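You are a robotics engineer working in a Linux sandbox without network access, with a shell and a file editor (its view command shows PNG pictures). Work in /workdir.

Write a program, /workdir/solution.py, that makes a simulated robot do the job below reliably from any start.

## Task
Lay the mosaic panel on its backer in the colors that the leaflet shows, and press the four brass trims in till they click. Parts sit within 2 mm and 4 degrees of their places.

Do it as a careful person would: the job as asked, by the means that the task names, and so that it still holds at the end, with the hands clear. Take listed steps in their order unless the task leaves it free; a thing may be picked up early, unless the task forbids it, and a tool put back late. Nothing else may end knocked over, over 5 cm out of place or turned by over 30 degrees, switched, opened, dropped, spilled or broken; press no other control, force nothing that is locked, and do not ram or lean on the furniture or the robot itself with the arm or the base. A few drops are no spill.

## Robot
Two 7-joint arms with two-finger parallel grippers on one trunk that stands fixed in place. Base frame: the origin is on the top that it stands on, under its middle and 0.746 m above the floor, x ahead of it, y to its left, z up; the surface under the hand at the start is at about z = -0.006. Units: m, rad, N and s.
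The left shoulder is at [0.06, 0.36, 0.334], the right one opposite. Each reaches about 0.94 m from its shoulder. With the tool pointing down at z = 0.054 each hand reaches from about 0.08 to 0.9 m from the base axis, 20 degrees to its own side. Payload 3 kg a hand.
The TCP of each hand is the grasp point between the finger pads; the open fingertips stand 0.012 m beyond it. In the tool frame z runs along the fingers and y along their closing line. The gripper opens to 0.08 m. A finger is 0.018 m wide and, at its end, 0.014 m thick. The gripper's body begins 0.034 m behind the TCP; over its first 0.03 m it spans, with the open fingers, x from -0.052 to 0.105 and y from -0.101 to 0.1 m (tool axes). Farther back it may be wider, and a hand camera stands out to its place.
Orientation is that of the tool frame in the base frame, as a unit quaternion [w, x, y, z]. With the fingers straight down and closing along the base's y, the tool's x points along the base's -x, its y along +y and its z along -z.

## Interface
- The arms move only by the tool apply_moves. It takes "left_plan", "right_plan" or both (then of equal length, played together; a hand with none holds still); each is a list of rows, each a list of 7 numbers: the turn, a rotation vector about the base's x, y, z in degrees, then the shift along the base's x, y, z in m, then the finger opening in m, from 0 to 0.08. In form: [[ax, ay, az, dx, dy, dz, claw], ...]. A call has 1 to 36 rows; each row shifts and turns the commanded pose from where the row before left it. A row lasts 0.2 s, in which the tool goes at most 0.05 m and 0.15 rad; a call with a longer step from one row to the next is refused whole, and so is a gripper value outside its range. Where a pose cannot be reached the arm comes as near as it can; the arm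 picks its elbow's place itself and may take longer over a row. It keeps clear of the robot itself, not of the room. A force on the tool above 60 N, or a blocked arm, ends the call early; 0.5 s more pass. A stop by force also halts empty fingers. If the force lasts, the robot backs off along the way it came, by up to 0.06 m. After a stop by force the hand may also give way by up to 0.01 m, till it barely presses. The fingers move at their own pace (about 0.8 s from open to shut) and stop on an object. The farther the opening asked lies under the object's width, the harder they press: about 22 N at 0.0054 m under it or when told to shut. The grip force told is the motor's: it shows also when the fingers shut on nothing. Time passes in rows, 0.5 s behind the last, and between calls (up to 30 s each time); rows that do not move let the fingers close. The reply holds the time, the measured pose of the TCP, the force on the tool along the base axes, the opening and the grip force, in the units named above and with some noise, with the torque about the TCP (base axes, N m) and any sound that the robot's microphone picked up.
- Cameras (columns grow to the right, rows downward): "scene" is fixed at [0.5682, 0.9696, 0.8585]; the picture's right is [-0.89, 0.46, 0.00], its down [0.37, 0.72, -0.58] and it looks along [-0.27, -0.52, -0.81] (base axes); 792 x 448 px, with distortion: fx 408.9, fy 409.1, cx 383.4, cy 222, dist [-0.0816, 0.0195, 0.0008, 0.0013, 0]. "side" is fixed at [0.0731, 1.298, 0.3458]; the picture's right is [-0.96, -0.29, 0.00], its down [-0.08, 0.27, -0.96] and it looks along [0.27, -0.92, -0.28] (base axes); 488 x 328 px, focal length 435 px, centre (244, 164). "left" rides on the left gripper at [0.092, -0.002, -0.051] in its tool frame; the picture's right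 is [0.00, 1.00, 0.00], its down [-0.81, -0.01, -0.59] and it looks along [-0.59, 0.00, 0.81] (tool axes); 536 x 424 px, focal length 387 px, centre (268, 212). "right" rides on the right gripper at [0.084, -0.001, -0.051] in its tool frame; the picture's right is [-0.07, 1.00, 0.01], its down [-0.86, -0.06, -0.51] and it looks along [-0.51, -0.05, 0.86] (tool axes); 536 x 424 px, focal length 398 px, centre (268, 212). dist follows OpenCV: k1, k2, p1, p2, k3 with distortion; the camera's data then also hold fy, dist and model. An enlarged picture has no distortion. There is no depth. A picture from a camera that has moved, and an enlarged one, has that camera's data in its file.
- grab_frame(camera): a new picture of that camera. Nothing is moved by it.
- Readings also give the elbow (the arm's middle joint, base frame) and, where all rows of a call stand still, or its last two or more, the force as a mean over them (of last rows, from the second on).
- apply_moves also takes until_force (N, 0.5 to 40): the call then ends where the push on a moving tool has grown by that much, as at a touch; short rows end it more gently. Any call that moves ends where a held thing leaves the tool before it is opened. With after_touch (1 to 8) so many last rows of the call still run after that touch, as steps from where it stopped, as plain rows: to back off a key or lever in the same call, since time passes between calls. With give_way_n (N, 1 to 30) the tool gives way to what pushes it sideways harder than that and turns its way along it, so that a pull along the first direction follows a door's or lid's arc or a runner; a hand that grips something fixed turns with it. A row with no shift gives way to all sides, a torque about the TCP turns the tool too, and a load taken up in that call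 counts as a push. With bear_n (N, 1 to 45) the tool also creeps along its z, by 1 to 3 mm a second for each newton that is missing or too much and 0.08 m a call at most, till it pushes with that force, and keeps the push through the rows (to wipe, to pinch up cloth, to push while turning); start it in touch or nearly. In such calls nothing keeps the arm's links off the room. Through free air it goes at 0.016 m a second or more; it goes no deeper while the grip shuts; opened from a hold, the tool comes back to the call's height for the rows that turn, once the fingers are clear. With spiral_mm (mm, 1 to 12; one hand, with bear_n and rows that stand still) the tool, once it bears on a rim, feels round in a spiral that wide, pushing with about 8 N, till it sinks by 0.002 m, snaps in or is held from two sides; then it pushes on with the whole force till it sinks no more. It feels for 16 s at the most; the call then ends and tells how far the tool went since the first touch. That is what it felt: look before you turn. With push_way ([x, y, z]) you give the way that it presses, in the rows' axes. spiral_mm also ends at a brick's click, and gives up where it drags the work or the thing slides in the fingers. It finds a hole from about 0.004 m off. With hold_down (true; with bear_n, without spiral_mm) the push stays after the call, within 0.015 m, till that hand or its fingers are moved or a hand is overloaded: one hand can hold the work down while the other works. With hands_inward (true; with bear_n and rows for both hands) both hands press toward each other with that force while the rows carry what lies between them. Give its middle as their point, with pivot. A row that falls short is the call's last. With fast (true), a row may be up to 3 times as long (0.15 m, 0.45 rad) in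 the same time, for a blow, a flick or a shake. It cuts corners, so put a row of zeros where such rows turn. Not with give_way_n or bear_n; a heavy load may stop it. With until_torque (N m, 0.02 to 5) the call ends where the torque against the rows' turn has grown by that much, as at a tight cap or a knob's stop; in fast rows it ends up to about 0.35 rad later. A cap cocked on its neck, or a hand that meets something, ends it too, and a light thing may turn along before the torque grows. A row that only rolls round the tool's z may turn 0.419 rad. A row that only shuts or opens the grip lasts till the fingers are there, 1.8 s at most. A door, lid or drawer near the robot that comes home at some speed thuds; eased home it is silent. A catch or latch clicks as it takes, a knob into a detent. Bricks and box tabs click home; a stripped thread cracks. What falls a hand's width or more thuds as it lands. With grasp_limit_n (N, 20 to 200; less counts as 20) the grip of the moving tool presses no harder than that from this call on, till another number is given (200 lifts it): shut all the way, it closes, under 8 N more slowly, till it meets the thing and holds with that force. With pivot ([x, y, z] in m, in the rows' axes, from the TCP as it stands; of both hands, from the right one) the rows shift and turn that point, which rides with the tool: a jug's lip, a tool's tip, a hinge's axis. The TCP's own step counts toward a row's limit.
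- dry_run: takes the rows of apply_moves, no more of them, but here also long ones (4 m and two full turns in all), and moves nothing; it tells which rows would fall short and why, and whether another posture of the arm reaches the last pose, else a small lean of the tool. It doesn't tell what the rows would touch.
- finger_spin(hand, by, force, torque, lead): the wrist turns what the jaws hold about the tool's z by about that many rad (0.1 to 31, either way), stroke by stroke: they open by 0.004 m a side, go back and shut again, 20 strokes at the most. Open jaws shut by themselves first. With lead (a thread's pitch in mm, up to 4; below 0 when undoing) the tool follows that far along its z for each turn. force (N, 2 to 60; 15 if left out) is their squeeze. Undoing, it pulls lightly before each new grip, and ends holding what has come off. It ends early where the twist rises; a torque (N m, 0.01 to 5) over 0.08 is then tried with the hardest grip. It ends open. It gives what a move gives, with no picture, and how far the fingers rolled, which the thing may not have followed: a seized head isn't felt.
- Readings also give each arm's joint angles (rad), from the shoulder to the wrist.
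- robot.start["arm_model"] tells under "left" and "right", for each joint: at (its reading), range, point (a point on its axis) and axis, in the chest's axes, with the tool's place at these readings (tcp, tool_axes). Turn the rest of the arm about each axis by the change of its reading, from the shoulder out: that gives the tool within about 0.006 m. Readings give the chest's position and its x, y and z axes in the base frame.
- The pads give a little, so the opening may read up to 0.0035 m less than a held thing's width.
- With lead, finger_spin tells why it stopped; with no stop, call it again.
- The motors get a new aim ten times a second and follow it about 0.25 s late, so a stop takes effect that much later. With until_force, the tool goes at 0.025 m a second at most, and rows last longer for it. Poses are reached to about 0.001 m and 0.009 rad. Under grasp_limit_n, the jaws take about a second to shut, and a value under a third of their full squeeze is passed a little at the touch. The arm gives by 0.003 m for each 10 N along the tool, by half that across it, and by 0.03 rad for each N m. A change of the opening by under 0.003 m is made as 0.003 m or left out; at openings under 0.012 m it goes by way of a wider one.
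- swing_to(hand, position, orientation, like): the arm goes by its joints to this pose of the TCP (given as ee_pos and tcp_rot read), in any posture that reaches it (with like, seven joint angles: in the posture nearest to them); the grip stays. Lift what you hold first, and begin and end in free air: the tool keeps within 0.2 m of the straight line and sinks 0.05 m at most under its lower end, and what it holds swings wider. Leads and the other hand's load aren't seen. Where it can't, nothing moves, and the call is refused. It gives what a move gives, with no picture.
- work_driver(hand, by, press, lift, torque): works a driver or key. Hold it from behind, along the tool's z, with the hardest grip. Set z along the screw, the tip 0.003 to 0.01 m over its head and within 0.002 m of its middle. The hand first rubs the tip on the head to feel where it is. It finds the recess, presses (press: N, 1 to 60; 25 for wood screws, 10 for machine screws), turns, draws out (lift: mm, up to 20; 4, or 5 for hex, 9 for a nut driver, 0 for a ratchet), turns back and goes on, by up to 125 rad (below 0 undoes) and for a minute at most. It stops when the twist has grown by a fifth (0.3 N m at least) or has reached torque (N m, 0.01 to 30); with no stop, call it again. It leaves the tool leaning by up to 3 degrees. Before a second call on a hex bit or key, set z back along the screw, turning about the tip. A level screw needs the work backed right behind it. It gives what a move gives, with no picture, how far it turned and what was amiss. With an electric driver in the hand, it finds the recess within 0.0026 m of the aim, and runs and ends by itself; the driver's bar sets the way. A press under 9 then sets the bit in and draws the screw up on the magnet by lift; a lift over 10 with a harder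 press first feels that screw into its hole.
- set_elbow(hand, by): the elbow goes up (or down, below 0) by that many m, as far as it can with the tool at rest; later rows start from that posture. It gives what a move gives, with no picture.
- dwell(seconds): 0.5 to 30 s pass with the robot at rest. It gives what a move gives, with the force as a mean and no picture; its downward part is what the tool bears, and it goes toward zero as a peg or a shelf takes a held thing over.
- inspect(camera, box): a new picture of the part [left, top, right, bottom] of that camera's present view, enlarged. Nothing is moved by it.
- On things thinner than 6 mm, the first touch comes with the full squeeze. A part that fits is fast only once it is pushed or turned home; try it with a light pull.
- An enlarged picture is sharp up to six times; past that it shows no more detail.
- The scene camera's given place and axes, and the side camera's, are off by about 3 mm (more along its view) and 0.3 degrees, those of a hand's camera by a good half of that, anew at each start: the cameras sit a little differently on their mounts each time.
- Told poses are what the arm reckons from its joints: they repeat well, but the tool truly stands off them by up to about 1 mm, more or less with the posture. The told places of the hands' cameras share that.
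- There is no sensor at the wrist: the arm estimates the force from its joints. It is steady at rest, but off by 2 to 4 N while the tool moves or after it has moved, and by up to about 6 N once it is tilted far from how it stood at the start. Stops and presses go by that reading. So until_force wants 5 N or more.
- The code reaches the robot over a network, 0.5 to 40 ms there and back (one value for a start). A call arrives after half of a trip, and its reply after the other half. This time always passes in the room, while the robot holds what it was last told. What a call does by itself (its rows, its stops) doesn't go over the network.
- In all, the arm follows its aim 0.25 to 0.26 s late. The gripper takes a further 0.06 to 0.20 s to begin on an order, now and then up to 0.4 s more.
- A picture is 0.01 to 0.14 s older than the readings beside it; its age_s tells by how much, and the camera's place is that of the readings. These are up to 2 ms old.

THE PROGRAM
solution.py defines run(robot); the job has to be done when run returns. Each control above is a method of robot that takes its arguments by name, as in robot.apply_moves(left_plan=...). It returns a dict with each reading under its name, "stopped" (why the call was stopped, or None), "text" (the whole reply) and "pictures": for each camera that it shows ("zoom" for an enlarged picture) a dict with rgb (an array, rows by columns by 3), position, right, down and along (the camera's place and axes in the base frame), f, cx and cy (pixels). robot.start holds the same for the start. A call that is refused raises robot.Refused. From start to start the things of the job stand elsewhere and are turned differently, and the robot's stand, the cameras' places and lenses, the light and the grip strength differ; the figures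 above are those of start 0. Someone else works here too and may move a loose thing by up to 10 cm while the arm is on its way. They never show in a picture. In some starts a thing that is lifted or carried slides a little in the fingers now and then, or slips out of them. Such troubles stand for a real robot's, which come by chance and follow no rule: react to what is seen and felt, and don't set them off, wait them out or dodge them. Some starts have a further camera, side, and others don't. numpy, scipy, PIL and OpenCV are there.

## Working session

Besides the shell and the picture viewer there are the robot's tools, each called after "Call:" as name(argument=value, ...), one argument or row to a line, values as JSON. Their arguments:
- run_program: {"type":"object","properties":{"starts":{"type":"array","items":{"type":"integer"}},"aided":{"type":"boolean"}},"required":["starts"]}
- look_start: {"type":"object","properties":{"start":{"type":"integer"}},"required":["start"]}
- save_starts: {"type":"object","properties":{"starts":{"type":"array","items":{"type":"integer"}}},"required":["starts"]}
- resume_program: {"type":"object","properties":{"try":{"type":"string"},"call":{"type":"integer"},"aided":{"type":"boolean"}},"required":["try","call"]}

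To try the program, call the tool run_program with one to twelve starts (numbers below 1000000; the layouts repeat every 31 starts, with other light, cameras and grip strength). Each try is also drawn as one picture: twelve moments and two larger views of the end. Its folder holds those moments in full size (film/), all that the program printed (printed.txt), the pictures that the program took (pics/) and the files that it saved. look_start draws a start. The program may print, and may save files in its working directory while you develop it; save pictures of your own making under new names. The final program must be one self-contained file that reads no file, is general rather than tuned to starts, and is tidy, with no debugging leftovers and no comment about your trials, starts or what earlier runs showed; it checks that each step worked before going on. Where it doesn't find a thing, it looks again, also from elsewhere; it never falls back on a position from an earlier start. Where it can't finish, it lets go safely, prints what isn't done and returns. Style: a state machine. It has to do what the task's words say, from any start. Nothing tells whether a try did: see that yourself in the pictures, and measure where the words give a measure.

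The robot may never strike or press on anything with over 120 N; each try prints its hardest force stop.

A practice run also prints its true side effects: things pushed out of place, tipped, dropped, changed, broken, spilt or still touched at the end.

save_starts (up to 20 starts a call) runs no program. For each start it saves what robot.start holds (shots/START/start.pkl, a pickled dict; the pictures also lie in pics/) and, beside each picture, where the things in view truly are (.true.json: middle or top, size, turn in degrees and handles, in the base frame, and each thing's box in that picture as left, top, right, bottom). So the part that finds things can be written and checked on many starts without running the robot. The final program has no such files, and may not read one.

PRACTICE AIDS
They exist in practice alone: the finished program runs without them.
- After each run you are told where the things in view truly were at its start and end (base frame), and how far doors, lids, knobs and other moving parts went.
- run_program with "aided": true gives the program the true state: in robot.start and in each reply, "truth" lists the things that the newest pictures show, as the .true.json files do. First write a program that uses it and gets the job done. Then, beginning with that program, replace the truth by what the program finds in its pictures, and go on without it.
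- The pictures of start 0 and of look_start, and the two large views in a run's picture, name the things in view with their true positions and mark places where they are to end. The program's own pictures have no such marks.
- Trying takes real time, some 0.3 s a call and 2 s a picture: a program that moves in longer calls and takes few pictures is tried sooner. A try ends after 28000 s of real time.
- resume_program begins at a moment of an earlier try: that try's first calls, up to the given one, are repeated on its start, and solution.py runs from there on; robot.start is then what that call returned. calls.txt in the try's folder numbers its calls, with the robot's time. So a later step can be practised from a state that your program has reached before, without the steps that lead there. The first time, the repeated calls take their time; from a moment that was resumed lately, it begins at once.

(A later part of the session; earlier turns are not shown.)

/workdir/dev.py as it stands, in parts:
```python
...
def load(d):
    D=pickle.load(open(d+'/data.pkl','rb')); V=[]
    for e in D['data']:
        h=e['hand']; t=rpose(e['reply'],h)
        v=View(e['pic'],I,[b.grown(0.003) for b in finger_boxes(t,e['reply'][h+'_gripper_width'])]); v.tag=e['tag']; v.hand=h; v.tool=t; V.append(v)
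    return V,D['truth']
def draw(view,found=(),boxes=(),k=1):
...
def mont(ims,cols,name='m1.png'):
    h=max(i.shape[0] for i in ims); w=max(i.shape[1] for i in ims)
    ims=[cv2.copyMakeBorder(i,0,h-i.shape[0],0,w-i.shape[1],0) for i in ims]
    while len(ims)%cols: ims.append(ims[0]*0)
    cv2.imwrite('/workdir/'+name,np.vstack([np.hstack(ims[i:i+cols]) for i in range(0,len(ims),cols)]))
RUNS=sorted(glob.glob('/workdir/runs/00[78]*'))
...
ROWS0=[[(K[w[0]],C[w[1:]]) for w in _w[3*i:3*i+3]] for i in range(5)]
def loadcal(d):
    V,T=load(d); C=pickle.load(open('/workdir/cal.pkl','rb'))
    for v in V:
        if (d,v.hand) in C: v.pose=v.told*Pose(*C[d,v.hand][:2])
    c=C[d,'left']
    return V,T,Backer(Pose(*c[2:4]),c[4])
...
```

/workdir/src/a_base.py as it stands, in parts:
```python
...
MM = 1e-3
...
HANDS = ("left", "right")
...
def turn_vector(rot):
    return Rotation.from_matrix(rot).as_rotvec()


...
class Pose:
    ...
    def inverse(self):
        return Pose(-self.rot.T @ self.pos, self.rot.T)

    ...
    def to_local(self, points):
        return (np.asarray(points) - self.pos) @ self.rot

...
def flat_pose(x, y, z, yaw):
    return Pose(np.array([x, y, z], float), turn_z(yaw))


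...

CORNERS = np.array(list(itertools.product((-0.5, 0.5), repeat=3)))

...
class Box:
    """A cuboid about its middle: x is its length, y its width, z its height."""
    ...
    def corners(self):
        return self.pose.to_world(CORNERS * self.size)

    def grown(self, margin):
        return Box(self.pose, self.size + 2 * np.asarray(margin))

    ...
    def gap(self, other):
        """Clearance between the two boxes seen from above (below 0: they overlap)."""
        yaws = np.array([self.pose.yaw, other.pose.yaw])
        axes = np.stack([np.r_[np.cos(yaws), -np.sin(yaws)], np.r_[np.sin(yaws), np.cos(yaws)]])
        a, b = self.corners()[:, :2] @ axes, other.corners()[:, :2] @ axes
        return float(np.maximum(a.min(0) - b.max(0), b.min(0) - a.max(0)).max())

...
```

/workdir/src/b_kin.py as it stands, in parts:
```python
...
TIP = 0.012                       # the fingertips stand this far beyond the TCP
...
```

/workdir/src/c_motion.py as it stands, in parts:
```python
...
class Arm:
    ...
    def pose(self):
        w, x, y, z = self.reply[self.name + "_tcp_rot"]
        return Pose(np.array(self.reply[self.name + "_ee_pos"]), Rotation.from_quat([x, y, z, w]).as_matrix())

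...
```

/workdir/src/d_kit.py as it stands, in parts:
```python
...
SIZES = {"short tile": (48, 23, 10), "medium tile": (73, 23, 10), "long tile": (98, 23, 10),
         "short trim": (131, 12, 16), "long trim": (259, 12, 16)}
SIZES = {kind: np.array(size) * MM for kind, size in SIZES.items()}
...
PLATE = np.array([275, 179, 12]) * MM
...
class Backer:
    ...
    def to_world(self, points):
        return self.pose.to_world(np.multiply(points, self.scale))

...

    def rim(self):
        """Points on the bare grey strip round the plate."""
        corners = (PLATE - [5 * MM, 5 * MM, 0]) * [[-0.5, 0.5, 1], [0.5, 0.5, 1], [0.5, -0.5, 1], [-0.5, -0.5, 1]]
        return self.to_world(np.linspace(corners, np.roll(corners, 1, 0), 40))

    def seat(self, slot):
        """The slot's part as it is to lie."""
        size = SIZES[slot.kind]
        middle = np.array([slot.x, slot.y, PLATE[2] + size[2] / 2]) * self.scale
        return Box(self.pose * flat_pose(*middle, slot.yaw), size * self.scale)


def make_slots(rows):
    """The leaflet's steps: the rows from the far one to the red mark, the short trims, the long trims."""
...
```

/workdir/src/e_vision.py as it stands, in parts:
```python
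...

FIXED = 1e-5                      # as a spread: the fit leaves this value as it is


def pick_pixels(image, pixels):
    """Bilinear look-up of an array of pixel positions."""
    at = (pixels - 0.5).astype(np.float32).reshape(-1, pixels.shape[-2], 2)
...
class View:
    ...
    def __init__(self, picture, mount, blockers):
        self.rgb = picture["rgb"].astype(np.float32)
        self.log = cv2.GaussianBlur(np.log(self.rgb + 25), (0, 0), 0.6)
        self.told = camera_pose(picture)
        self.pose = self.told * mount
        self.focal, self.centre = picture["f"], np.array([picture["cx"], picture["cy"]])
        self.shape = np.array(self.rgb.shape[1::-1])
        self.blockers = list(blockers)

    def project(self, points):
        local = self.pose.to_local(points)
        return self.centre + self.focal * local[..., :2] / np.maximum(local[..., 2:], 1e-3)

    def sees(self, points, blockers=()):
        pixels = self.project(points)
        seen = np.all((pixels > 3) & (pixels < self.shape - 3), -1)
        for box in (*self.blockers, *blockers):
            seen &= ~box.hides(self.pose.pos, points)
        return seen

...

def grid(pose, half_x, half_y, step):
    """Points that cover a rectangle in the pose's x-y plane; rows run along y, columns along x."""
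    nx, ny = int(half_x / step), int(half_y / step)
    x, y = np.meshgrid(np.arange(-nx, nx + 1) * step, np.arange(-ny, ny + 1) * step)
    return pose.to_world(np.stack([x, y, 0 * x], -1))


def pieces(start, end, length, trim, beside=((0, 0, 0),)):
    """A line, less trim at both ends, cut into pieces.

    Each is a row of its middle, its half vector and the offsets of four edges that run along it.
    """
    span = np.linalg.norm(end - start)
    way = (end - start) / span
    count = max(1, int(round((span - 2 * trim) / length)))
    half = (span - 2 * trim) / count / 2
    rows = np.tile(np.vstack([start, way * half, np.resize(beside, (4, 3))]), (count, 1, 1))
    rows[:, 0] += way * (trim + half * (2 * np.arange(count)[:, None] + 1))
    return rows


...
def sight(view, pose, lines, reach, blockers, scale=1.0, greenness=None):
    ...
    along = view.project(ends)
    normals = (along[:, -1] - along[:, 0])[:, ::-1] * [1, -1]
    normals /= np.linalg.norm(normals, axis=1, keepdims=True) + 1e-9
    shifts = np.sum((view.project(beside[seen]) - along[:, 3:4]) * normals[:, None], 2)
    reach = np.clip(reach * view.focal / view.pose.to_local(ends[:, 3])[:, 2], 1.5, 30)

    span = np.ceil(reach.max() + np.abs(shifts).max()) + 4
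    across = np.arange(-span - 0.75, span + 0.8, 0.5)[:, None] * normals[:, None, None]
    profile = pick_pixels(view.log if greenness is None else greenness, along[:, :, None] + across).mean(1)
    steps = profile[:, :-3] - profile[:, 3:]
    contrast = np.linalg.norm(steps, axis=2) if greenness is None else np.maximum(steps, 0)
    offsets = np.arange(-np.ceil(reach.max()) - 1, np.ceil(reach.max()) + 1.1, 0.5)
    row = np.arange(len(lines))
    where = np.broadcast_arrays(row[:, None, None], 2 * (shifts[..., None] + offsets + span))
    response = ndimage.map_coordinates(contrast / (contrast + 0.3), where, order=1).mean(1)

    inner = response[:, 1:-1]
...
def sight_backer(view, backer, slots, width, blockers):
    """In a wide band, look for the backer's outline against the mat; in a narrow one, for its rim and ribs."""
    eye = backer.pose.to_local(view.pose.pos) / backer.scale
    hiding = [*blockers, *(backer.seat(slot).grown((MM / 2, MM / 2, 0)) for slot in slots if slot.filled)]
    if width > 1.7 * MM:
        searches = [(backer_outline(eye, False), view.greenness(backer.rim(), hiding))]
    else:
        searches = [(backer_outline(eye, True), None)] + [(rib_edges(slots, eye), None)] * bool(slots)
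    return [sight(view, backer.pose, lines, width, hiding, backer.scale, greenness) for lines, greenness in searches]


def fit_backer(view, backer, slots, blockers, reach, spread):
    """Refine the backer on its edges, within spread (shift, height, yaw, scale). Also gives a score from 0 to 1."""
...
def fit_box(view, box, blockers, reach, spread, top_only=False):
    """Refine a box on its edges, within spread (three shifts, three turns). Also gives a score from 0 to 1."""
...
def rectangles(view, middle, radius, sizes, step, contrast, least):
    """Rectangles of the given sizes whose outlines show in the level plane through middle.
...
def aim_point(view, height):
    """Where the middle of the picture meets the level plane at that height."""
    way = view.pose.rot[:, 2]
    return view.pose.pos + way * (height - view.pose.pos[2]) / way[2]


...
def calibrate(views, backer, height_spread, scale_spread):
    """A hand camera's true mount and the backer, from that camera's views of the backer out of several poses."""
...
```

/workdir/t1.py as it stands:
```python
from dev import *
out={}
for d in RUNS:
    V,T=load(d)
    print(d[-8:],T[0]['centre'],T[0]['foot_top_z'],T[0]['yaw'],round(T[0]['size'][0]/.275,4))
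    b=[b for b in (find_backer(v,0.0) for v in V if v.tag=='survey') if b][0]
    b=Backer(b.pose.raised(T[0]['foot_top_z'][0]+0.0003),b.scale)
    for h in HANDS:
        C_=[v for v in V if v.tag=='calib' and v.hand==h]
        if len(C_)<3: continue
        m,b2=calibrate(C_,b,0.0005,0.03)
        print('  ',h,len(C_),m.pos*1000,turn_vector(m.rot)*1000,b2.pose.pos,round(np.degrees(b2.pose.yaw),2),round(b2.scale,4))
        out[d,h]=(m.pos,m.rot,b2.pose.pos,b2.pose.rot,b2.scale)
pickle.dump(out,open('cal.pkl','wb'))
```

View /workdir/m1.png

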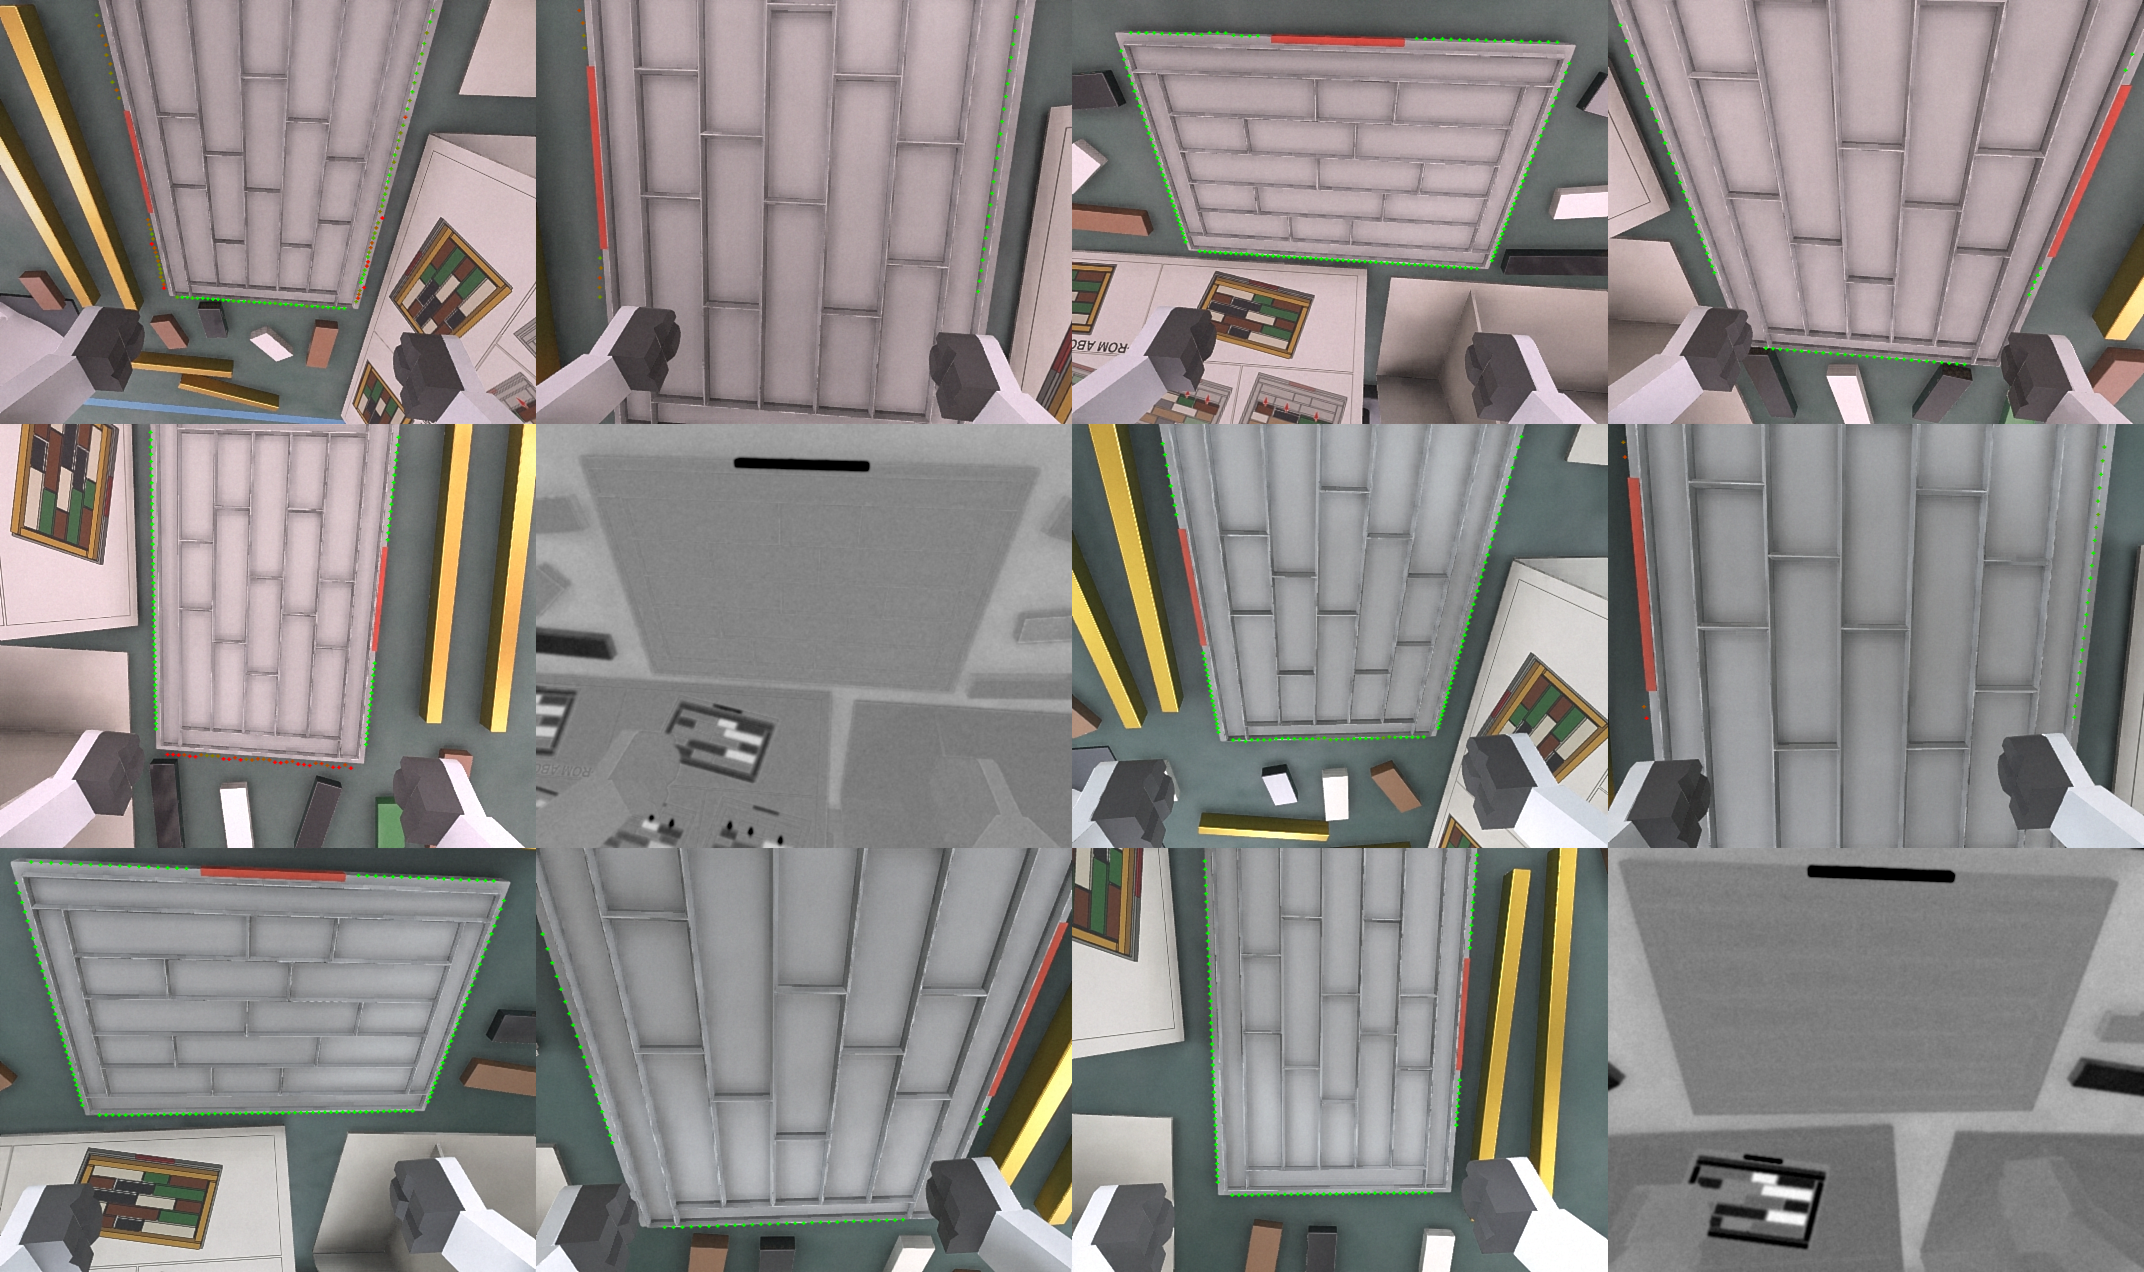

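```bash
cd /workdir && python - <<'E'
p='/workdir/src/d_kit.py'; s=open(p).read()
a=s.index('    def rim('); b=s.index('    def seat(')
s=s[:a]+'''    def face(self):
        """Points that cover the top of the plate."""
        return self.to_world(grid(flat_pose(0, 0, PLATE[2], 0), *PLATE[:2] / 2 - MM, 4 * MM))

'''+s[b:]
open(p,'w').write(s)
p='/workdir/src/e_vision.py'; s=open(p).read()
s=s.replace("backer.rim()","backer.face()")
a=s.index('def grid('); b=s.index('def pieces(')
g=s[a:b]; s=s[:a]+s[b:]
open(p,'w').write(s)
p='/workdir/src/a_base.py'; s=open(p).read()
s=s.replace("CORNERS = np.array(list",g+"CORNERS = np.array(list")
open(p,'w').write(s)
E
python t1.py; python t16.py | grep -v trim
```

```text
7_start7 [0.37, -0.079, 0.006] [-0.003, 0.014] -89.0 1.0618
   left 5 [ 1.9398  0.8609 -0.0374] [-3.2169  2.8997 -2.1451] [ 0.3694 -0.0784 -0.0025] -88.97 1.0628
   right 5 [-0.6148  0.9975 -2.5606] [ 1.8827 -0.7826  0.5253] [ 0.3694 -0.0792 -0.0026] -88.98 1.0653
8_start0 [0.407, 0.365, 0.002] [-0.006, 0.009] -104.0 0.9236
   left 5 [1.6258 2.0153 1.1801] [ 2.0693 -3.3791 -1.4669] [ 0.4067  0.365  -0.0054] -104.23 0.9264
_start10 [0.348, -0.124, 0.006] [-0.002, 0.014] -94.0 0.9782
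   left 5 [3.3956 3.34   3.8046] [1.8988 0.9802 3.5015] [ 0.3479 -0.125  -0.0012] -93.91 0.9802
   right 5 [-0.2715 -0.6268 -3.6411] [-0.276   2.0889 -1.2187] [ 0.3474 -0.1245 -0.0016] -93.77 0.9759
8_start2 [0.361, 0.415, -0.002] [-0.01, 0.006] -90.0 0.9964
   left 4 [ 1.1019  1.2593 -1.572 ] [ 2.8244 -0.2014  0.781 ] [ 0.3616  0.415  -0.0101] -89.92 0.9953
8_start4 [0.372, -0.099, 0.0] [-0.008, 0.008] -92.0 0.9636
   left 5 [0.2245 0.8264 0.3271] [1.3946 1.2224 2.0716] [ 0.3717 -0.0982 -0.0077] -92.29 0.9627
   right 5 [-2.932   0.7219 -1.5454] [ 0.9238  1.7485 -0.2167] [ 0.3718 -0.0981 -0.0071] -92.31 0.9616
8_start9 [0.355, -0.058, 0.005] [-0.003, 0.013] -88.0 0.9855
   left 5 [ 2.0063  0.933  -1.0601] [-0.337  -0.7186 -1.8627] [ 0.3547 -0.0578 -0.0028] -87.64 0.9843
   right 5 [ 0.1911 -2.3876 -1.8625] [0.0378 0.109  0.898 ] [ 0.3546 -0.058  -0.0027] -87.72 0.9833
_start7 37 18 3.8s
   BAD short black tile short tile black 0.0011573831758501499 1.5998731384732328
   false []
_start0 39 19 4.2s
   BAD long black tile long tile black 0.0008898130636454587 1.4953835048962965
   false []
start10 35 19 4.1s
   BAD medium black tile medium tile black 0.001368318841083673 1.3474744850317077
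   false []
_start2 46 19 3.6s
   BAD long green tile long tile green 0.0011653548863971022 1.5785270505139453
   false []
_start4 35 18 3.7s
   false []
_start9 46 19 4.2s
   BAD medium white tile medium tile white 0.0024719071941696905 1.9577277786605227
   BAD short black tile short tile black 0.0024329619609454152 1.743238070453153
   BAD medium green tile medium tile green 0.0016433229581891353 1.5875185589532306
   false []
```

```bash
cd /workdir && python t16.py | grep -A6 -E "start7|start4"; cat > t10.py <<'E'
from dev import *
for d in RUNS[0],RUNS[4]:
  V,T,b=loadcal(d); S=[v for v in V if v.tag=='survey']; table=b.pose.pos[2]
  sizes={k:s*b.scale for k,s in SIZES.items() if 'trim' in k}
  for i,v in enumerate(S):
    for sc,k,p in rectangles(v,aim_point(v,table+0.012),0.33,sizes,2*MM,0.12,0.7):
        box=Box(flat_pose(*p.pos[:2],table+sizes[k][2]/2,p.yaw),sizes[k])
        b2,s2=fit_box(v,box,[],4*MM,(0.005,0.005,1e-5,1e-4,1e-4,0.1)); print(i,v.hand,k,round(sc,2),round(s2,2),box.pose.pos,np.degrees(box.pose.yaw).round(1),b2.pose.pos,np.degrees(b2.pose.yaw).round(1))
E
python t10.py
```

```text
_start7 37 18 3.9s
    short trim [1.19 1.01 0.53] 1.91 0.16
    short trim [1.23 0.99 0.48] 1.9 0.12
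    long trim [1.19 1.   0.53] 1.87 0.16
    long trim [1.16 0.96 0.5 ] 1.81 0.17
   BAD short black tile short tile black 0.0011573831758501499 1.5998731384732328
   false []
--
_start4 35 18 4.2s
    short trim [1.31 1.12 0.51] 1.9 0.06
    long trim [1.32 1.04 0.37] 1.89 0.06
    long trim [1.22 1.02 0.44] 1.85 0.07
    short trim [1.39 1.12 0.41] 1.85 0.09
   false []
_start9 46 19 5.0s
1 left long trim 0.91 0.96 [ 0.1753 -0.1166  0.006 ] 95.0 [ 0.1754 -0.1137  0.006 ] 94.7
1 left long trim 0.83 0.96 [ 0.2253 -0.1206  0.006 ] 92.5 [ 0.2265 -0.1173  0.006 ] 93.3
2 left short trim 0.93 0.96 [ 0.2675 -0.3653  0.006 ] 0.0 [ 0.2685 -0.3607  0.006 ] -0.6
2 left short trim 0.87 0.95 [ 0.3335 -0.4253  0.006 ] 162.5 [ 0.3325 -0.4201  0.006 ] 162.9
2 left long trim 0.84 0.96 [ 0.1735 -0.1153  0.006 ] 95.0 [ 0.1761 -0.1136  0.006 ] 94.7
2 left short trim 0.81 0.47 [ 0.2695 -0.3513  0.006 ] 0.0 [ 0.2678 -0.3512  0.006 ] -0.7
2 left long trim 0.8 0.96 [ 0.2255 -0.1173  0.006 ] 92.5 [ 0.2271 -0.1166  0.006 ] 93.4
2 left short trim 0.78 0.25 [ 0.3335 -0.4113  0.006 ] 165.0 [ 0.3334 -0.4088  0.006 ] 162.6
3 right short trim 0.95 0.96 [ 0.3314 -0.4225  0.006 ] 162.5 [ 0.3321 -0.4228  0.006 ] 162.9
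3 right short trim 0.94 0.96 [ 0.2674 -0.3625  0.006 ] 0.0 [ 0.2682 -0.3628  0.006 ] -0.7
3 right long trim 0.91 0.95 [ 0.1754 -0.1125  0.006 ] 95.0 [ 0.1761 -0.1153  0.006 ] 94.6
3 right long trim 0.86 0.95 [ 0.2274 -0.1165  0.006 ] 92.5 [ 0.2268 -0.1184  0.006 ] 93.5
4 right short trim 0.94 0.94 [ 0.3327 -0.4213  0.006 ] 162.5 [ 0.333  -0.4223  0.006 ] 163.1
4 right short trim 0.92 0.95 [ 0.2667 -0.3613  0.006 ] 0.0 [ 0.2685 -0.3628  0.006 ] -0.8
1 left long trim 0.92 0.96 [ 0.2513 -0.0684  0.    ] 85.0 [ 0.2519 -0.0668  0.    ] 85.0
1 left long trim 0.89 0.94 [ 0.1913 -0.1144  0.    ] 90.0 [ 0.1936 -0.1111  0.    ] 89.2
2 left long trim 0.93 0.97 [ 0.2507 -0.0679  0.    ] 85.0 [ 0.2522 -0.067   0.    ] 85.0
2 left short trim 0.89 0.97 [ 0.3507 -0.3639  0.    ] 17.5 [ 0.3513 -0.3602  0.    ] 17.9
2 left long trim 0.89 0.96 [ 0.1927 -0.1119  0.    ] 90.0 [ 0.1938 -0.1108  0.    ] 89.2
2 left short trim 0.85 0.27 [ 0.3487 -0.3519  0.    ] 17.5 [ 0.3472 -0.3511  0.    ] 17.9
3 right short trim 0.94 0.96 [ 0.35   -0.3617  0.    ] 17.5 [ 0.3514 -0.3617  0.    ] 17.7
3 right long trim 0.87 0.92 [ 0.254  -0.0677  0.    ] 85.0 [ 0.2527 -0.0678  0.    ] 85.0
3 right long trim 0.82 0.95 [ 0.196  -0.1117  0.    ] 90.0 [ 0.194  -0.1115  0.    ] 89.2
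4 right short trim 0.91 0.96 [ 0.3499 -0.3607  0.    ] 17.5 [ 0.3515 -0.3614  0.    ] 17.7
4 right short trim 0.89 0.96 [ 0.2939 -0.4467  0.    ] 17.5 [ 0.2941 -0.4479  0.    ] 16.0
```

```bash
cd /workdir && cat > t10.py <<'E'
from dev import *
ims=[]
for d in RUNS:
  V,T,b=loadcal(d); S=[v for v in V if v.tag=='survey']; table=b.pose.pos[2]
  sizes={k:s*b.scale for k,s in SIZES.items() if 'tile' in k}
  for i,v in enumerate(S):
    R=rectangles(v,aim_point(v,table+0.012),0.33,sizes,2*MM,0.12,0.3)
    for t in T[1:]:
        k=t['name'].split()[0]+' tile'; tb=Box(flat_pose(*t['centre'],np.radians(t['yaw'])),sizes[k])
        if not v.sees(tb.grown(0.004).corners()).all(): continue
        c=[r for r in R if r[1]==k and np.linalg.norm(r[2].pos[:2]-t['centre'][:2])<0.012]
        sc,s2,b2=0,0,tb
        if c:
            sc,k,p=c[0]; box=Box(flat_pose(*p.pos[:2],table+sizes[k][2]/2,p.yaw),sizes[k])
            b2,s2=fit_box(v,box,[],4*MM,(0.005,0.005,1e-5,1e-4,1e-4,0.1))
        if sc<0.6 or s2<0.7:
            print(d[-7:],i,t['name'],round(sc,2),round(s2,2)); x,y=(v.project(tb.pose.pos)*3).astype(int); im=np.pad(draw(v,boxes=[b2.grown(0.008)],k=3),((170,170),(170,170),(0,0))); ims.append(im[y:y+340,x+60:x+280])
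mont(ims,8)
E
python t10.py
```

```text
_start7 0 medium black tile 0.62 0.41
_start7 1 short black tile 0.3 0.42
_start7 1 long black tile 0.87 0.67
_start7 1 medium black tile 0.58 0.53
_start7 2 short black tile 0.49 0.34
_start7 3 short white tile 0.98 0.43
_start7 4 short black tile 0.32 0.42
_start0 0 medium white tile 0.99 0.63
_start0 0 medium black tile 0.55 0.71
_start0 1 long black tile 0.46 0.81
_start0 4 short black tile 0.88 0.67
start10 0 long white tile 0.99 0.45
start10 0 long brown tile 0.93 0.58
start10 1 medium black tile 0.49 0.42
start10 1 long white tile 0.99 0.56
start10 2 medium white tile 0.98 0.66
start10 3 short black tile 0.37 0.52
start10 4 short black tile 0.69 0.46
start10 4 medium brown tile 0.92 0.65
_start2 0 long green tile 0.58 0.81
_start2 1 medium black tile 0.77 0.67
_start2 2 long green tile 0.59 0.87
_start2 2 short green tile 0.85 0.65
_start2 4 short black tile 0.71 0.64
_start4 0 long black tile 0 0
_start4 3 short white tile 0.98 0.48
_start4 4 short white tile 0.98 0.53
_start4 4 short green tile 0.81 0.5
_start9 1 medium green tile 0.97 0.62
_start9 1 medium black tile 0.93 0.65
_start9 4 short black tile 0.56 0.82
```

View /workdir/m1.png

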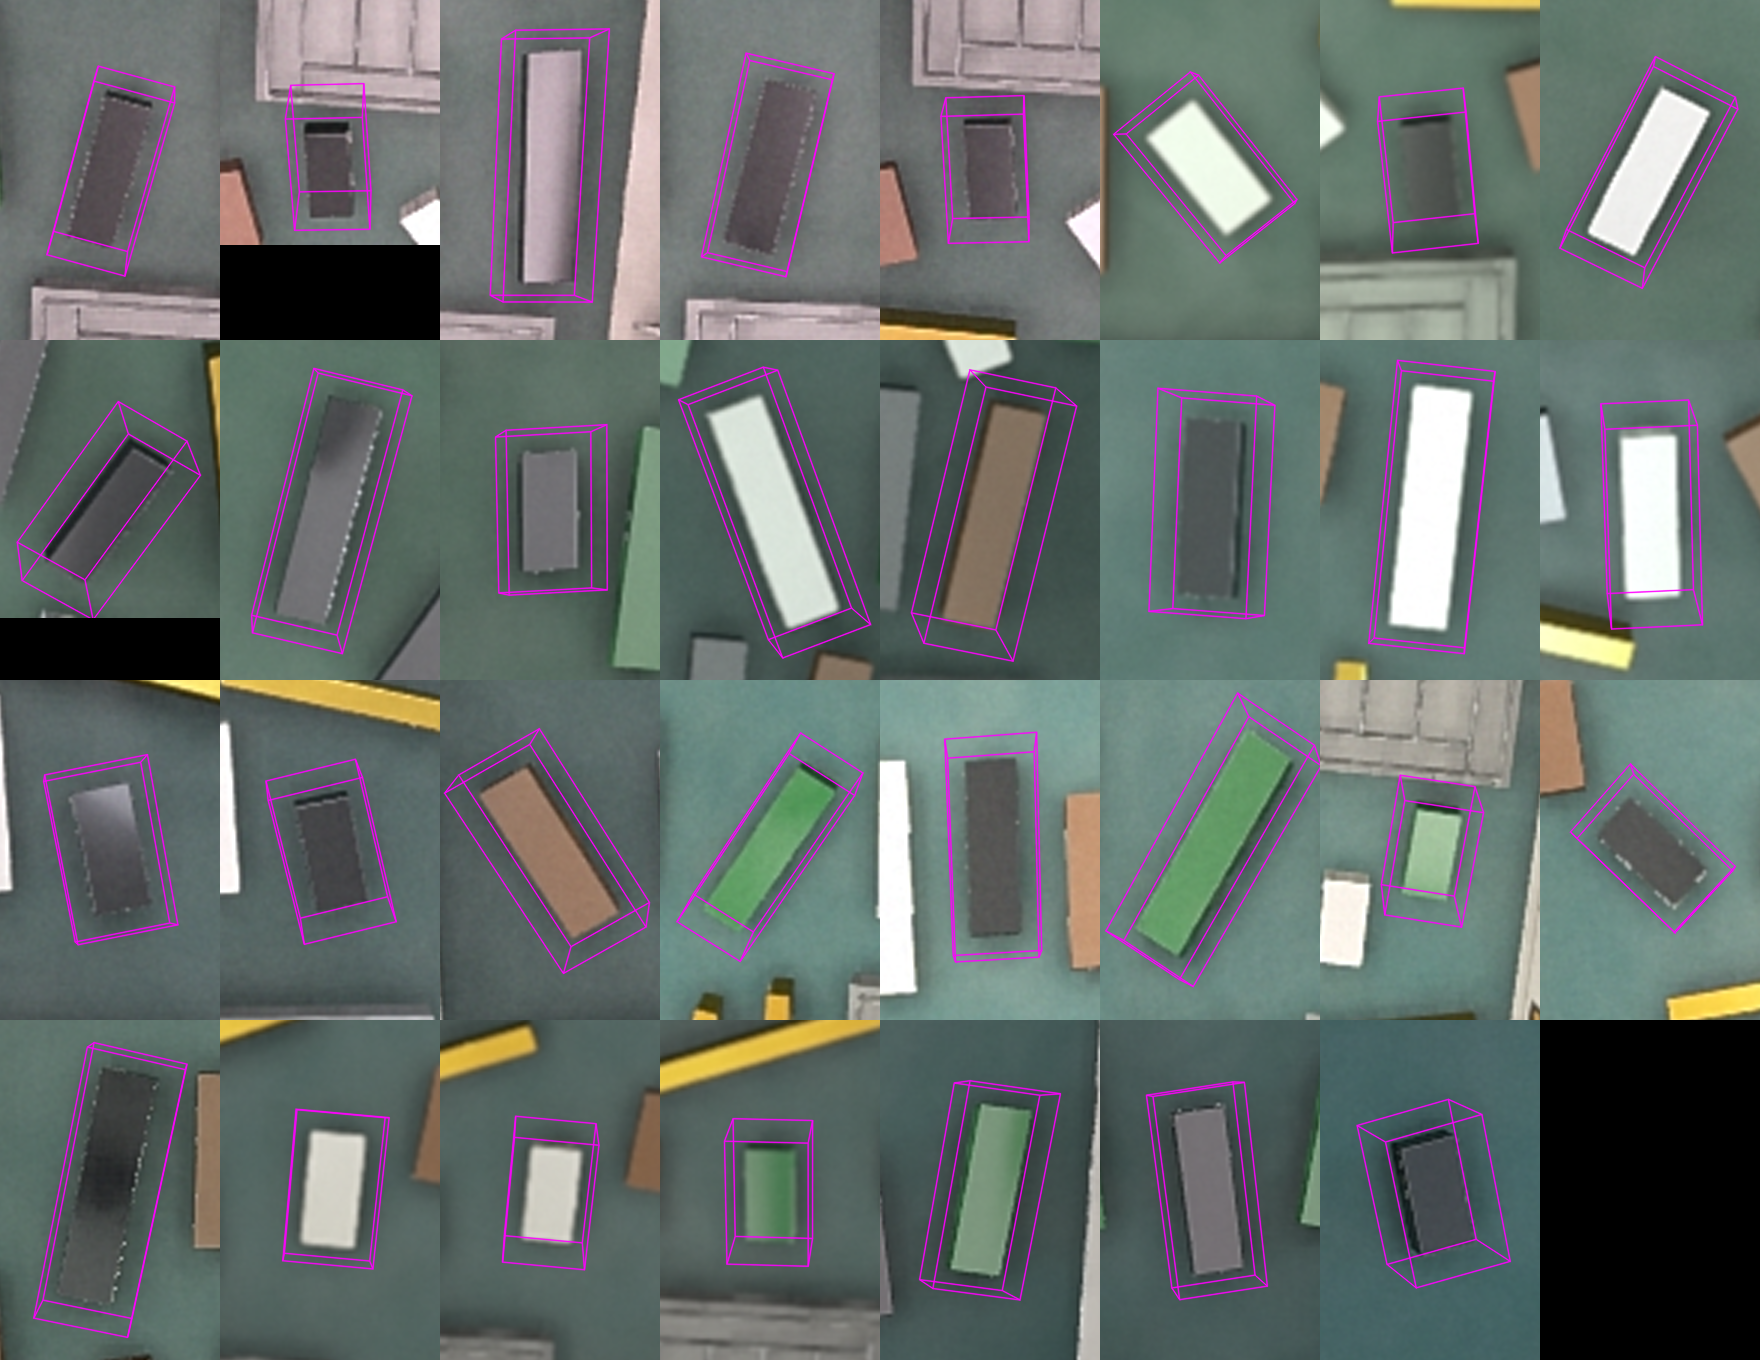

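```bash
cd /workdir && cat > t19.py <<'E'
from dev import *
EX={'7':1.0626,'0':.924,'10':.978,'2':.996,'4':.9627,'9':.984}
for name,f,k1,k2 in (('log25',lambda x:np.log(x+25),3,1.5),('log100',lambda x:1.7*np.log(x+100),3,1.5),('lin',lambda x:x/110,3,1.5),('lin',lambda x:x/110,4.5,2)):
  M=np.array([[1,1,1],[k1,-k1,0],[k2,k2,-2*k2]])/np.sqrt([[3],[2],[6]])
  res=[];fal=[];se=[]
  for d in RUNS:
    V,T,b=loadcal(d); S=[v for v in V if v.tag=='survey']; table=b.pose.pos[2]
    for v in V: v.log=cv2.GaussianBlur(cv2.transform(f(v.rgb),M),(0,0),0.6)
    for h in HANDS:
        C_=[v for v in V if v.tag=='calib' and v.hand==h]
        if len(C_)>2: se.append(100*(calibrate(C_,b,0.0005,0.03)[1].scale/EX[d.split('start')[1]]-1))
    sizes={k:s*b.scale for k,s in SIZES.items() if 'tile' in k}
    for i,v in enumerate(S):
      R=rectangles(v,aim_point(v,table+0.012),0.33,sizes,2*MM,0.12,0.3)
      TB=[Box(flat_pose(*t['centre'],np.radians(t['yaw'])),sizes[t['name'].split()[0]+' tile']) for t in T[1:]]
      fal+=[r[0] for r in R if r[0]>0.4 and r[2].pos[0]<b.pose.pos[0]+0.05 and abs(r[2].pos[1]-b.pose.pos[1])<0.45 and all(Box(r[2],sizes[r[1]]).gap(x)>0 for x in [b.box]+TB)]
      for t,tb in zip(T[1:],TB):
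        k=t['name'].split()[0]+' tile'
        if not v.sees(tb.grown(0.004).corners()).all(): continue
        c=[r for r in R if r[1]==k and np.linalg.norm(r[2].pos[:2]-t['centre'][:2])<0.012]
        sc,s2,b2=0,0,tb
        if c:
            sc,k,p=c[0]; box=Box(flat_pose(*p.pos[:2],table+sizes[k][2]/2,p.yaw),sizes[k])
            b2,s2=fit_box(v,box,[],4*MM,(0.005,0.005,1e-5,1e-4,1e-4,0.1))
        res.append((sc,s2,np.linalg.norm((b2.pose.pos-tb.pose.pos)[:2])*1000))
  res=np.sort(res,0); print(name,k1,len(res),'\n',res[:14,0].round(2),'\n',res[:14,1].round(2),res[-6:,2].round(1),res[:,2].mean(),'\n false',np.sort(fal)[-8:].round(2),'scale',np.round(se,2))
E
python t19.py
```

```text
log25 3 192 
 [0.31 0.55 0.58 0.62 0.63 0.68 0.7  0.7  0.72 0.73 0.74 0.77 0.77 0.79] 
 [0.32 0.39 0.41 0.41 0.44 0.45 0.46 0.49 0.51 0.55 0.55 0.62 0.64 0.65] [2.3 2.3 2.4 2.4 2.5 9.5] 1.2385631449548244 
 false [0.49 0.49 0.49 0.51 0.53 0.54 0.55 0.56] scale [ 0.03  0.3   0.26  0.23 -0.22 -0.05  0.01 -0.09  0.04 -0.07]
log100 3 192 
 [0.3  0.55 0.58 0.61 0.65 0.7  0.7  0.72 0.73 0.73 0.75 0.76 0.77 0.83] 
 [0.32 0.41 0.43 0.45 0.49 0.55 0.57 0.59 0.61 0.61 0.62 0.63 0.68 0.68] [2.3 2.3 2.4 2.4 2.5 9.5] 1.2449301709784566 
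 false [0.52 0.52 0.52 0.52 0.53 0.55 0.55 0.56] scale [ 0.02  0.25  0.25  0.19 -0.23 -0.06  0.01 -0.12  0.03 -0.08]
lin 3 192 
 [0.   0.53 0.57 0.59 0.66 0.67 0.71 0.73 0.73 0.74 0.74 0.74 0.76 0.83] 
 [0.   0.32 0.33 0.4  0.44 0.49 0.53 0.61 0.62 0.63 0.64 0.67 0.68 0.7 ] [2.2 2.2 2.3 2.4 2.4 2.5] 1.1857009687132256 
 false [0.56 0.57 0.57 0.57 0.57 0.58 0.64 0.64] scale [-0.01  0.15  0.22  0.11 -0.25 -0.1   0.01 -0.18  0.01 -0.1 ]
lin 4.5 192 
 [0.   0.7  0.71 0.71 0.76 0.78 0.79 0.8  0.8  0.81 0.82 0.82 0.84 0.87] 
 [0.   0.37 0.59 0.6  0.62 0.64 0.65 0.67 0.67 0.67 0.68 0.74 0.74 0.75] [2.1 2.2 2.2 2.3 2.4 2.5] 1.17403259027093 
 false [0.58 0.58 0.58 0.58 0.59 0.6  0.64 0.64] scale [-0.01  0.17  0.22  0.11 -0.25 -0.09  0.02 -0.18  0.02 -0.1 ]
```

```bash
cd /workdir && python - <<'E'
p='/workdir/src/e_vision.py'; s=open(p).read()
s=s.replace("self.log = cv2.GaussianBlur(np.log(self.rgb + 25), (0, 0), 0.6)","self.tones = cv2.GaussianBlur(cv2.transform(self.rgb, TONES), (0, 0), 0.6)").replace("view.log","view.tones")
s=s.replace('''as it is
''','''as it is

# Lightness and two hues. The hues count more, as a glossy black tile can be just as light as the mat.
TONES = np.array([[0.6, 0.6, 0.6], [3.2, -3.2, 0.0], [0.8, 0.8, -1.6]]) / 110
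''',1)
open(p,'w').write(s)
E
python t1.py >/dev/null; python - <<'E'
from dev import *
V,T,b=loadcal(RUNS[4]); v=V[0]; sizes={k:s*b.scale for k,s in SIZES.items()}
t=[t for t in T if t['name']=='long black tile'][0]; print(t['centre'],t['yaw'],aim_point(v,0))
for r in rectangles(v,aim_point(v,b.pose.pos[2]+0.012),0.33,sizes,2*MM,0.12,0.1):
    if np.linalg.norm(r[2].pos[:2]-t['centre'][:2])<0.03: print(r[0],r[1],r[2].pos,np.degrees(r[2].yaw))
E
```

```text
[0.228, 0.257, -0.003] 74.0 [0.2948 0.2347 0.    ]
0.7058476805686951 long tile [0.2286 0.2577 0.0043] 74.99999867197056
0.45292311906814575 medium tile [0.2566 0.2657 0.0043] 90.00000250447816
0.4422203302383423 medium tile [0.2326 0.2777 0.0043] 72.49999917158415
0.42064544558525085 short trim [0.2446 0.2437 0.0043] 67.50000017081133
0.38375139236450195 medium tile [0.2326 0.2377 0.0043] 42.49999833675809
0.38375139236450195 medium tile [0.2326 0.2397 0.0043] 42.49999833675809
0.3494356572628021 long tile [0.2546 0.2677 0.0043] 125.00000234007703
0.3494356572628021 long tile [0.2546 0.2697 0.0043] 125.00000234007703
0.3274138867855072 short tile [0.2346 0.2817 0.0043] 77.49999817235697
0.3223925530910492 long tile [0.2146 0.2677 0.0043] 52.499999753398306
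0.31232237815856934 short trim [0.2126 0.2517 0.0043] 54.999999253784715
0.2892962694168091 short trim [0.2246 0.2577 0.0043] 42.49999833675809
0.2892962694168091 short trim [0.2246 0.2597 0.0043] 42.49999833675809
0.28768980503082275 short trim [0.2266 0.2457 0.0043] 84.99999667351618
0.27805325388908386 short tile [0.2446 0.2597 0.0043] 45.00000125223908
0.2765556573867798 short trim [0.2326 0.2637 0.0043] 37.49999933598528
0.2745486795902252 short tile [0.2326 0.2717 0.0043] 74.99999867197056
0.26988789439201355 medium tile [0.2106 0.2457 0.0043] 45.00000125223908
0.2671804130077362 short trim [0.1986 0.2597 0.0043] 45.00000125223908
0.2642329931259155 long tile [0.2446 0.2477 0.0043] 42.49999833675809
0.2642329931259155 long tile [0.2466 0.2477 0.0043] 42.49999833675809
0.25166022777557373 short trim [0.2226 0.2377 0.0043] 45.00000125223908
0.24034182727336884 long tile [0.2186 0.2297 0.0043] 30.000000834826057
0.24034182727336884 long tile [0.2206 0.2297 0.0043] 30.000000834826057
0.2355184108018875 long tile [0.2446 0.2357 0.0043] 77.49999817235697
0.2101443111896515 long trim [0.2186 0.2457 0.0043] 144.9999983431683
0.20651684701442719 medium tile [0.2506 0.2517 0.0043] 157.49999584510033
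0.2043251395225525 medium tile [0.2346 0.2557 0.0043] 32.50000033521246
0.20284788310527802 short trim [0.2326 0.2337 0.0043] 34.99999983559887
0.20241405069828033 long trim [0.2006 0.2497 0.0043] 74.99999867197056
0.19896851480007172 long trim [0.2246 0.2577 0.0043] 139.99999934239548
0.19336536526679993 short tile [0.2266 0.2497 0.0043] 77.49999817235697
0.179469496011734 short trim [0.2106 0.2757 0.0043] 92.50000200486457
0.17324545979499817 short tile [0.2486 0.2357 0.0043] 122.50000283969062
0.1176643967628479 short tile [0.2106 0.2677 0.0043] 104.99999950679661
0.11221222579479218 long trim [0.2406 0.2757 0.0043] 132.50000084123627
```

```bash
cd /workdir && cat > t20.py <<'E'
from dev import *
import dev
of=dev.fit_lines; last=[]
def fl(*a):
    r=of(*a); last[:]=r; return r
dev.fit_lines=fl
V,_=load('runs/018_start7'); c=pickle.load(open('cal.pkl','rb'))[RUNS[0],'right']; B=Backer(Pose(*c[2:4]),c[4]); SL=make_slots(ROWS0); ims=[]
for v in V: v.pose=v.told*Pose(*c[:2])
for i,kind,dep in ((0,'short trim',6.2),(1,'short trim',6.2),(3,'short trim',6.2),(9,'short tile',3.1),(10,'short tile',3.1),(14,'short tile',3.9),(15,'short tile',3.9)):
    v=V[i]; sz=SIZES[kind]*B.scale; box=Box(v.tool*Pose(np.array([0,0,TIP-dep*MM+sz[2]/2]),np.diag([1.,-1,-1])),sz)
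    b2,sc=fit_box(v,box,[],5*MM,(5*MM,0.5*MM,0.5*MM,0.005,0.03,0.01)); f=list(last[1]); d=box.pose.inverse()*b2.pose
    print(v.tag,kind,round(sc,2),d.pos*1000,turn_vector(d.rot)*1000)
    if v.tag!='grip':
        b3,s3=fit_backer(v,B,SL,[b2.grown(MM)],1.6*MM,(1.5*MM,MM,0.005,FIXED)); f+=last[1]; print('     backer',round(s3,2),len(last[2]),(b3.pose.pos-B.pose.pos)*1000,(b3.pose.yaw-B.pose.yaw)*1000)
        s=min(SL,key=lambda s:np.linalg.norm(b3.seat(s).pose.pos-b2.pose.pos)); print('     off',b3.seat(s).pose.to_local(b2.pose.pos)*1000)
    ims.append(draw(v,f,[b2]))
for i,k in ((12,5),(17,6)):
    v=V[i]; SL[k].filled=SL[16].filled=True
    b3,s3=fit_backer(v,B,SL,[],4*MM,(3*MM,MM,0.02,FIXED)); f=list(last[1]); print('check backer',round(s3,2),(b3.pose.pos-B.pose.pos)*1000,(b3.pose.yaw-B.pose.yaw)*1000)
    b2,sc=fit_box(v,b3.seat(SL[k]),[],2*MM,(2*MM,2*MM,FIXED,FIXED,FIXED,0.05),True); print(sc,b3.seat(SL[k]).pose.to_local(b2.pose.pos)*1000); ims.append(draw(v,f+last[1]))
mont(ims,3)
E
python t20.py
```

```text
grip short trim 0.71 [-0.2859 -0.1241 -0.0554] [ 0.0573 34.6671 -0.4755]
hover short trim 0.73 [-0.4662  0.1932 -0.0681] [-0.1252 27.0687 -4.9966]
     backer 0.87 68 [ 0.7371 -0.0959 -0.1104] -0.5148636734397805
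     off [-0.3025 -0.0433 11.7893]
set short trim 0.73 [-0.0175  0.1666 -0.093 ] [-0.117  20.6805 -4.9046]
     backer 0.85 60 [-0.2932  0.1306 -0.2383] 1.6206629781507775
     off [-0.064  -0.29    0.2906]
grip short tile 0.94 [-0.3108  0.3135 -0.1908] [ 0.6308 -4.3625  5.2588]
hover short tile 0.8 [-0.673   0.2732 -0.2358] [ 0.084  -2.3063  2.1246]
     backer 0.75 84 [1.2985 0.7763 0.1096] 2.491926914367948
     off [ 1.2939 -2.1587 16.785 ]
grip short tile 0.43 [ 0.067   0.0161 -0.1648] [ -1.0951 -26.5002  -3.4799]
hover short tile 0.43 [-0.1322 -0.213  -0.2525] [ -0.2465 -22.4198  -3.3848]
     backer 0.82 125 [ 1.2175  0.7715 -0.0336] 2.9408054028021713
     off [ 0.8326 -0.84   18.0114]
check backer 0.76 [ 1.313   0.5554 -0.4373] 4.030226534481596
0.9643371185878817 [-0.4086 -0.7145  0.0006]
check backer 0.74 [ 1.379   0.5874 -0.2395] 3.3632346876055763
0.33874804744459897 [ 0.302  -0.2371 -0.0002]
```

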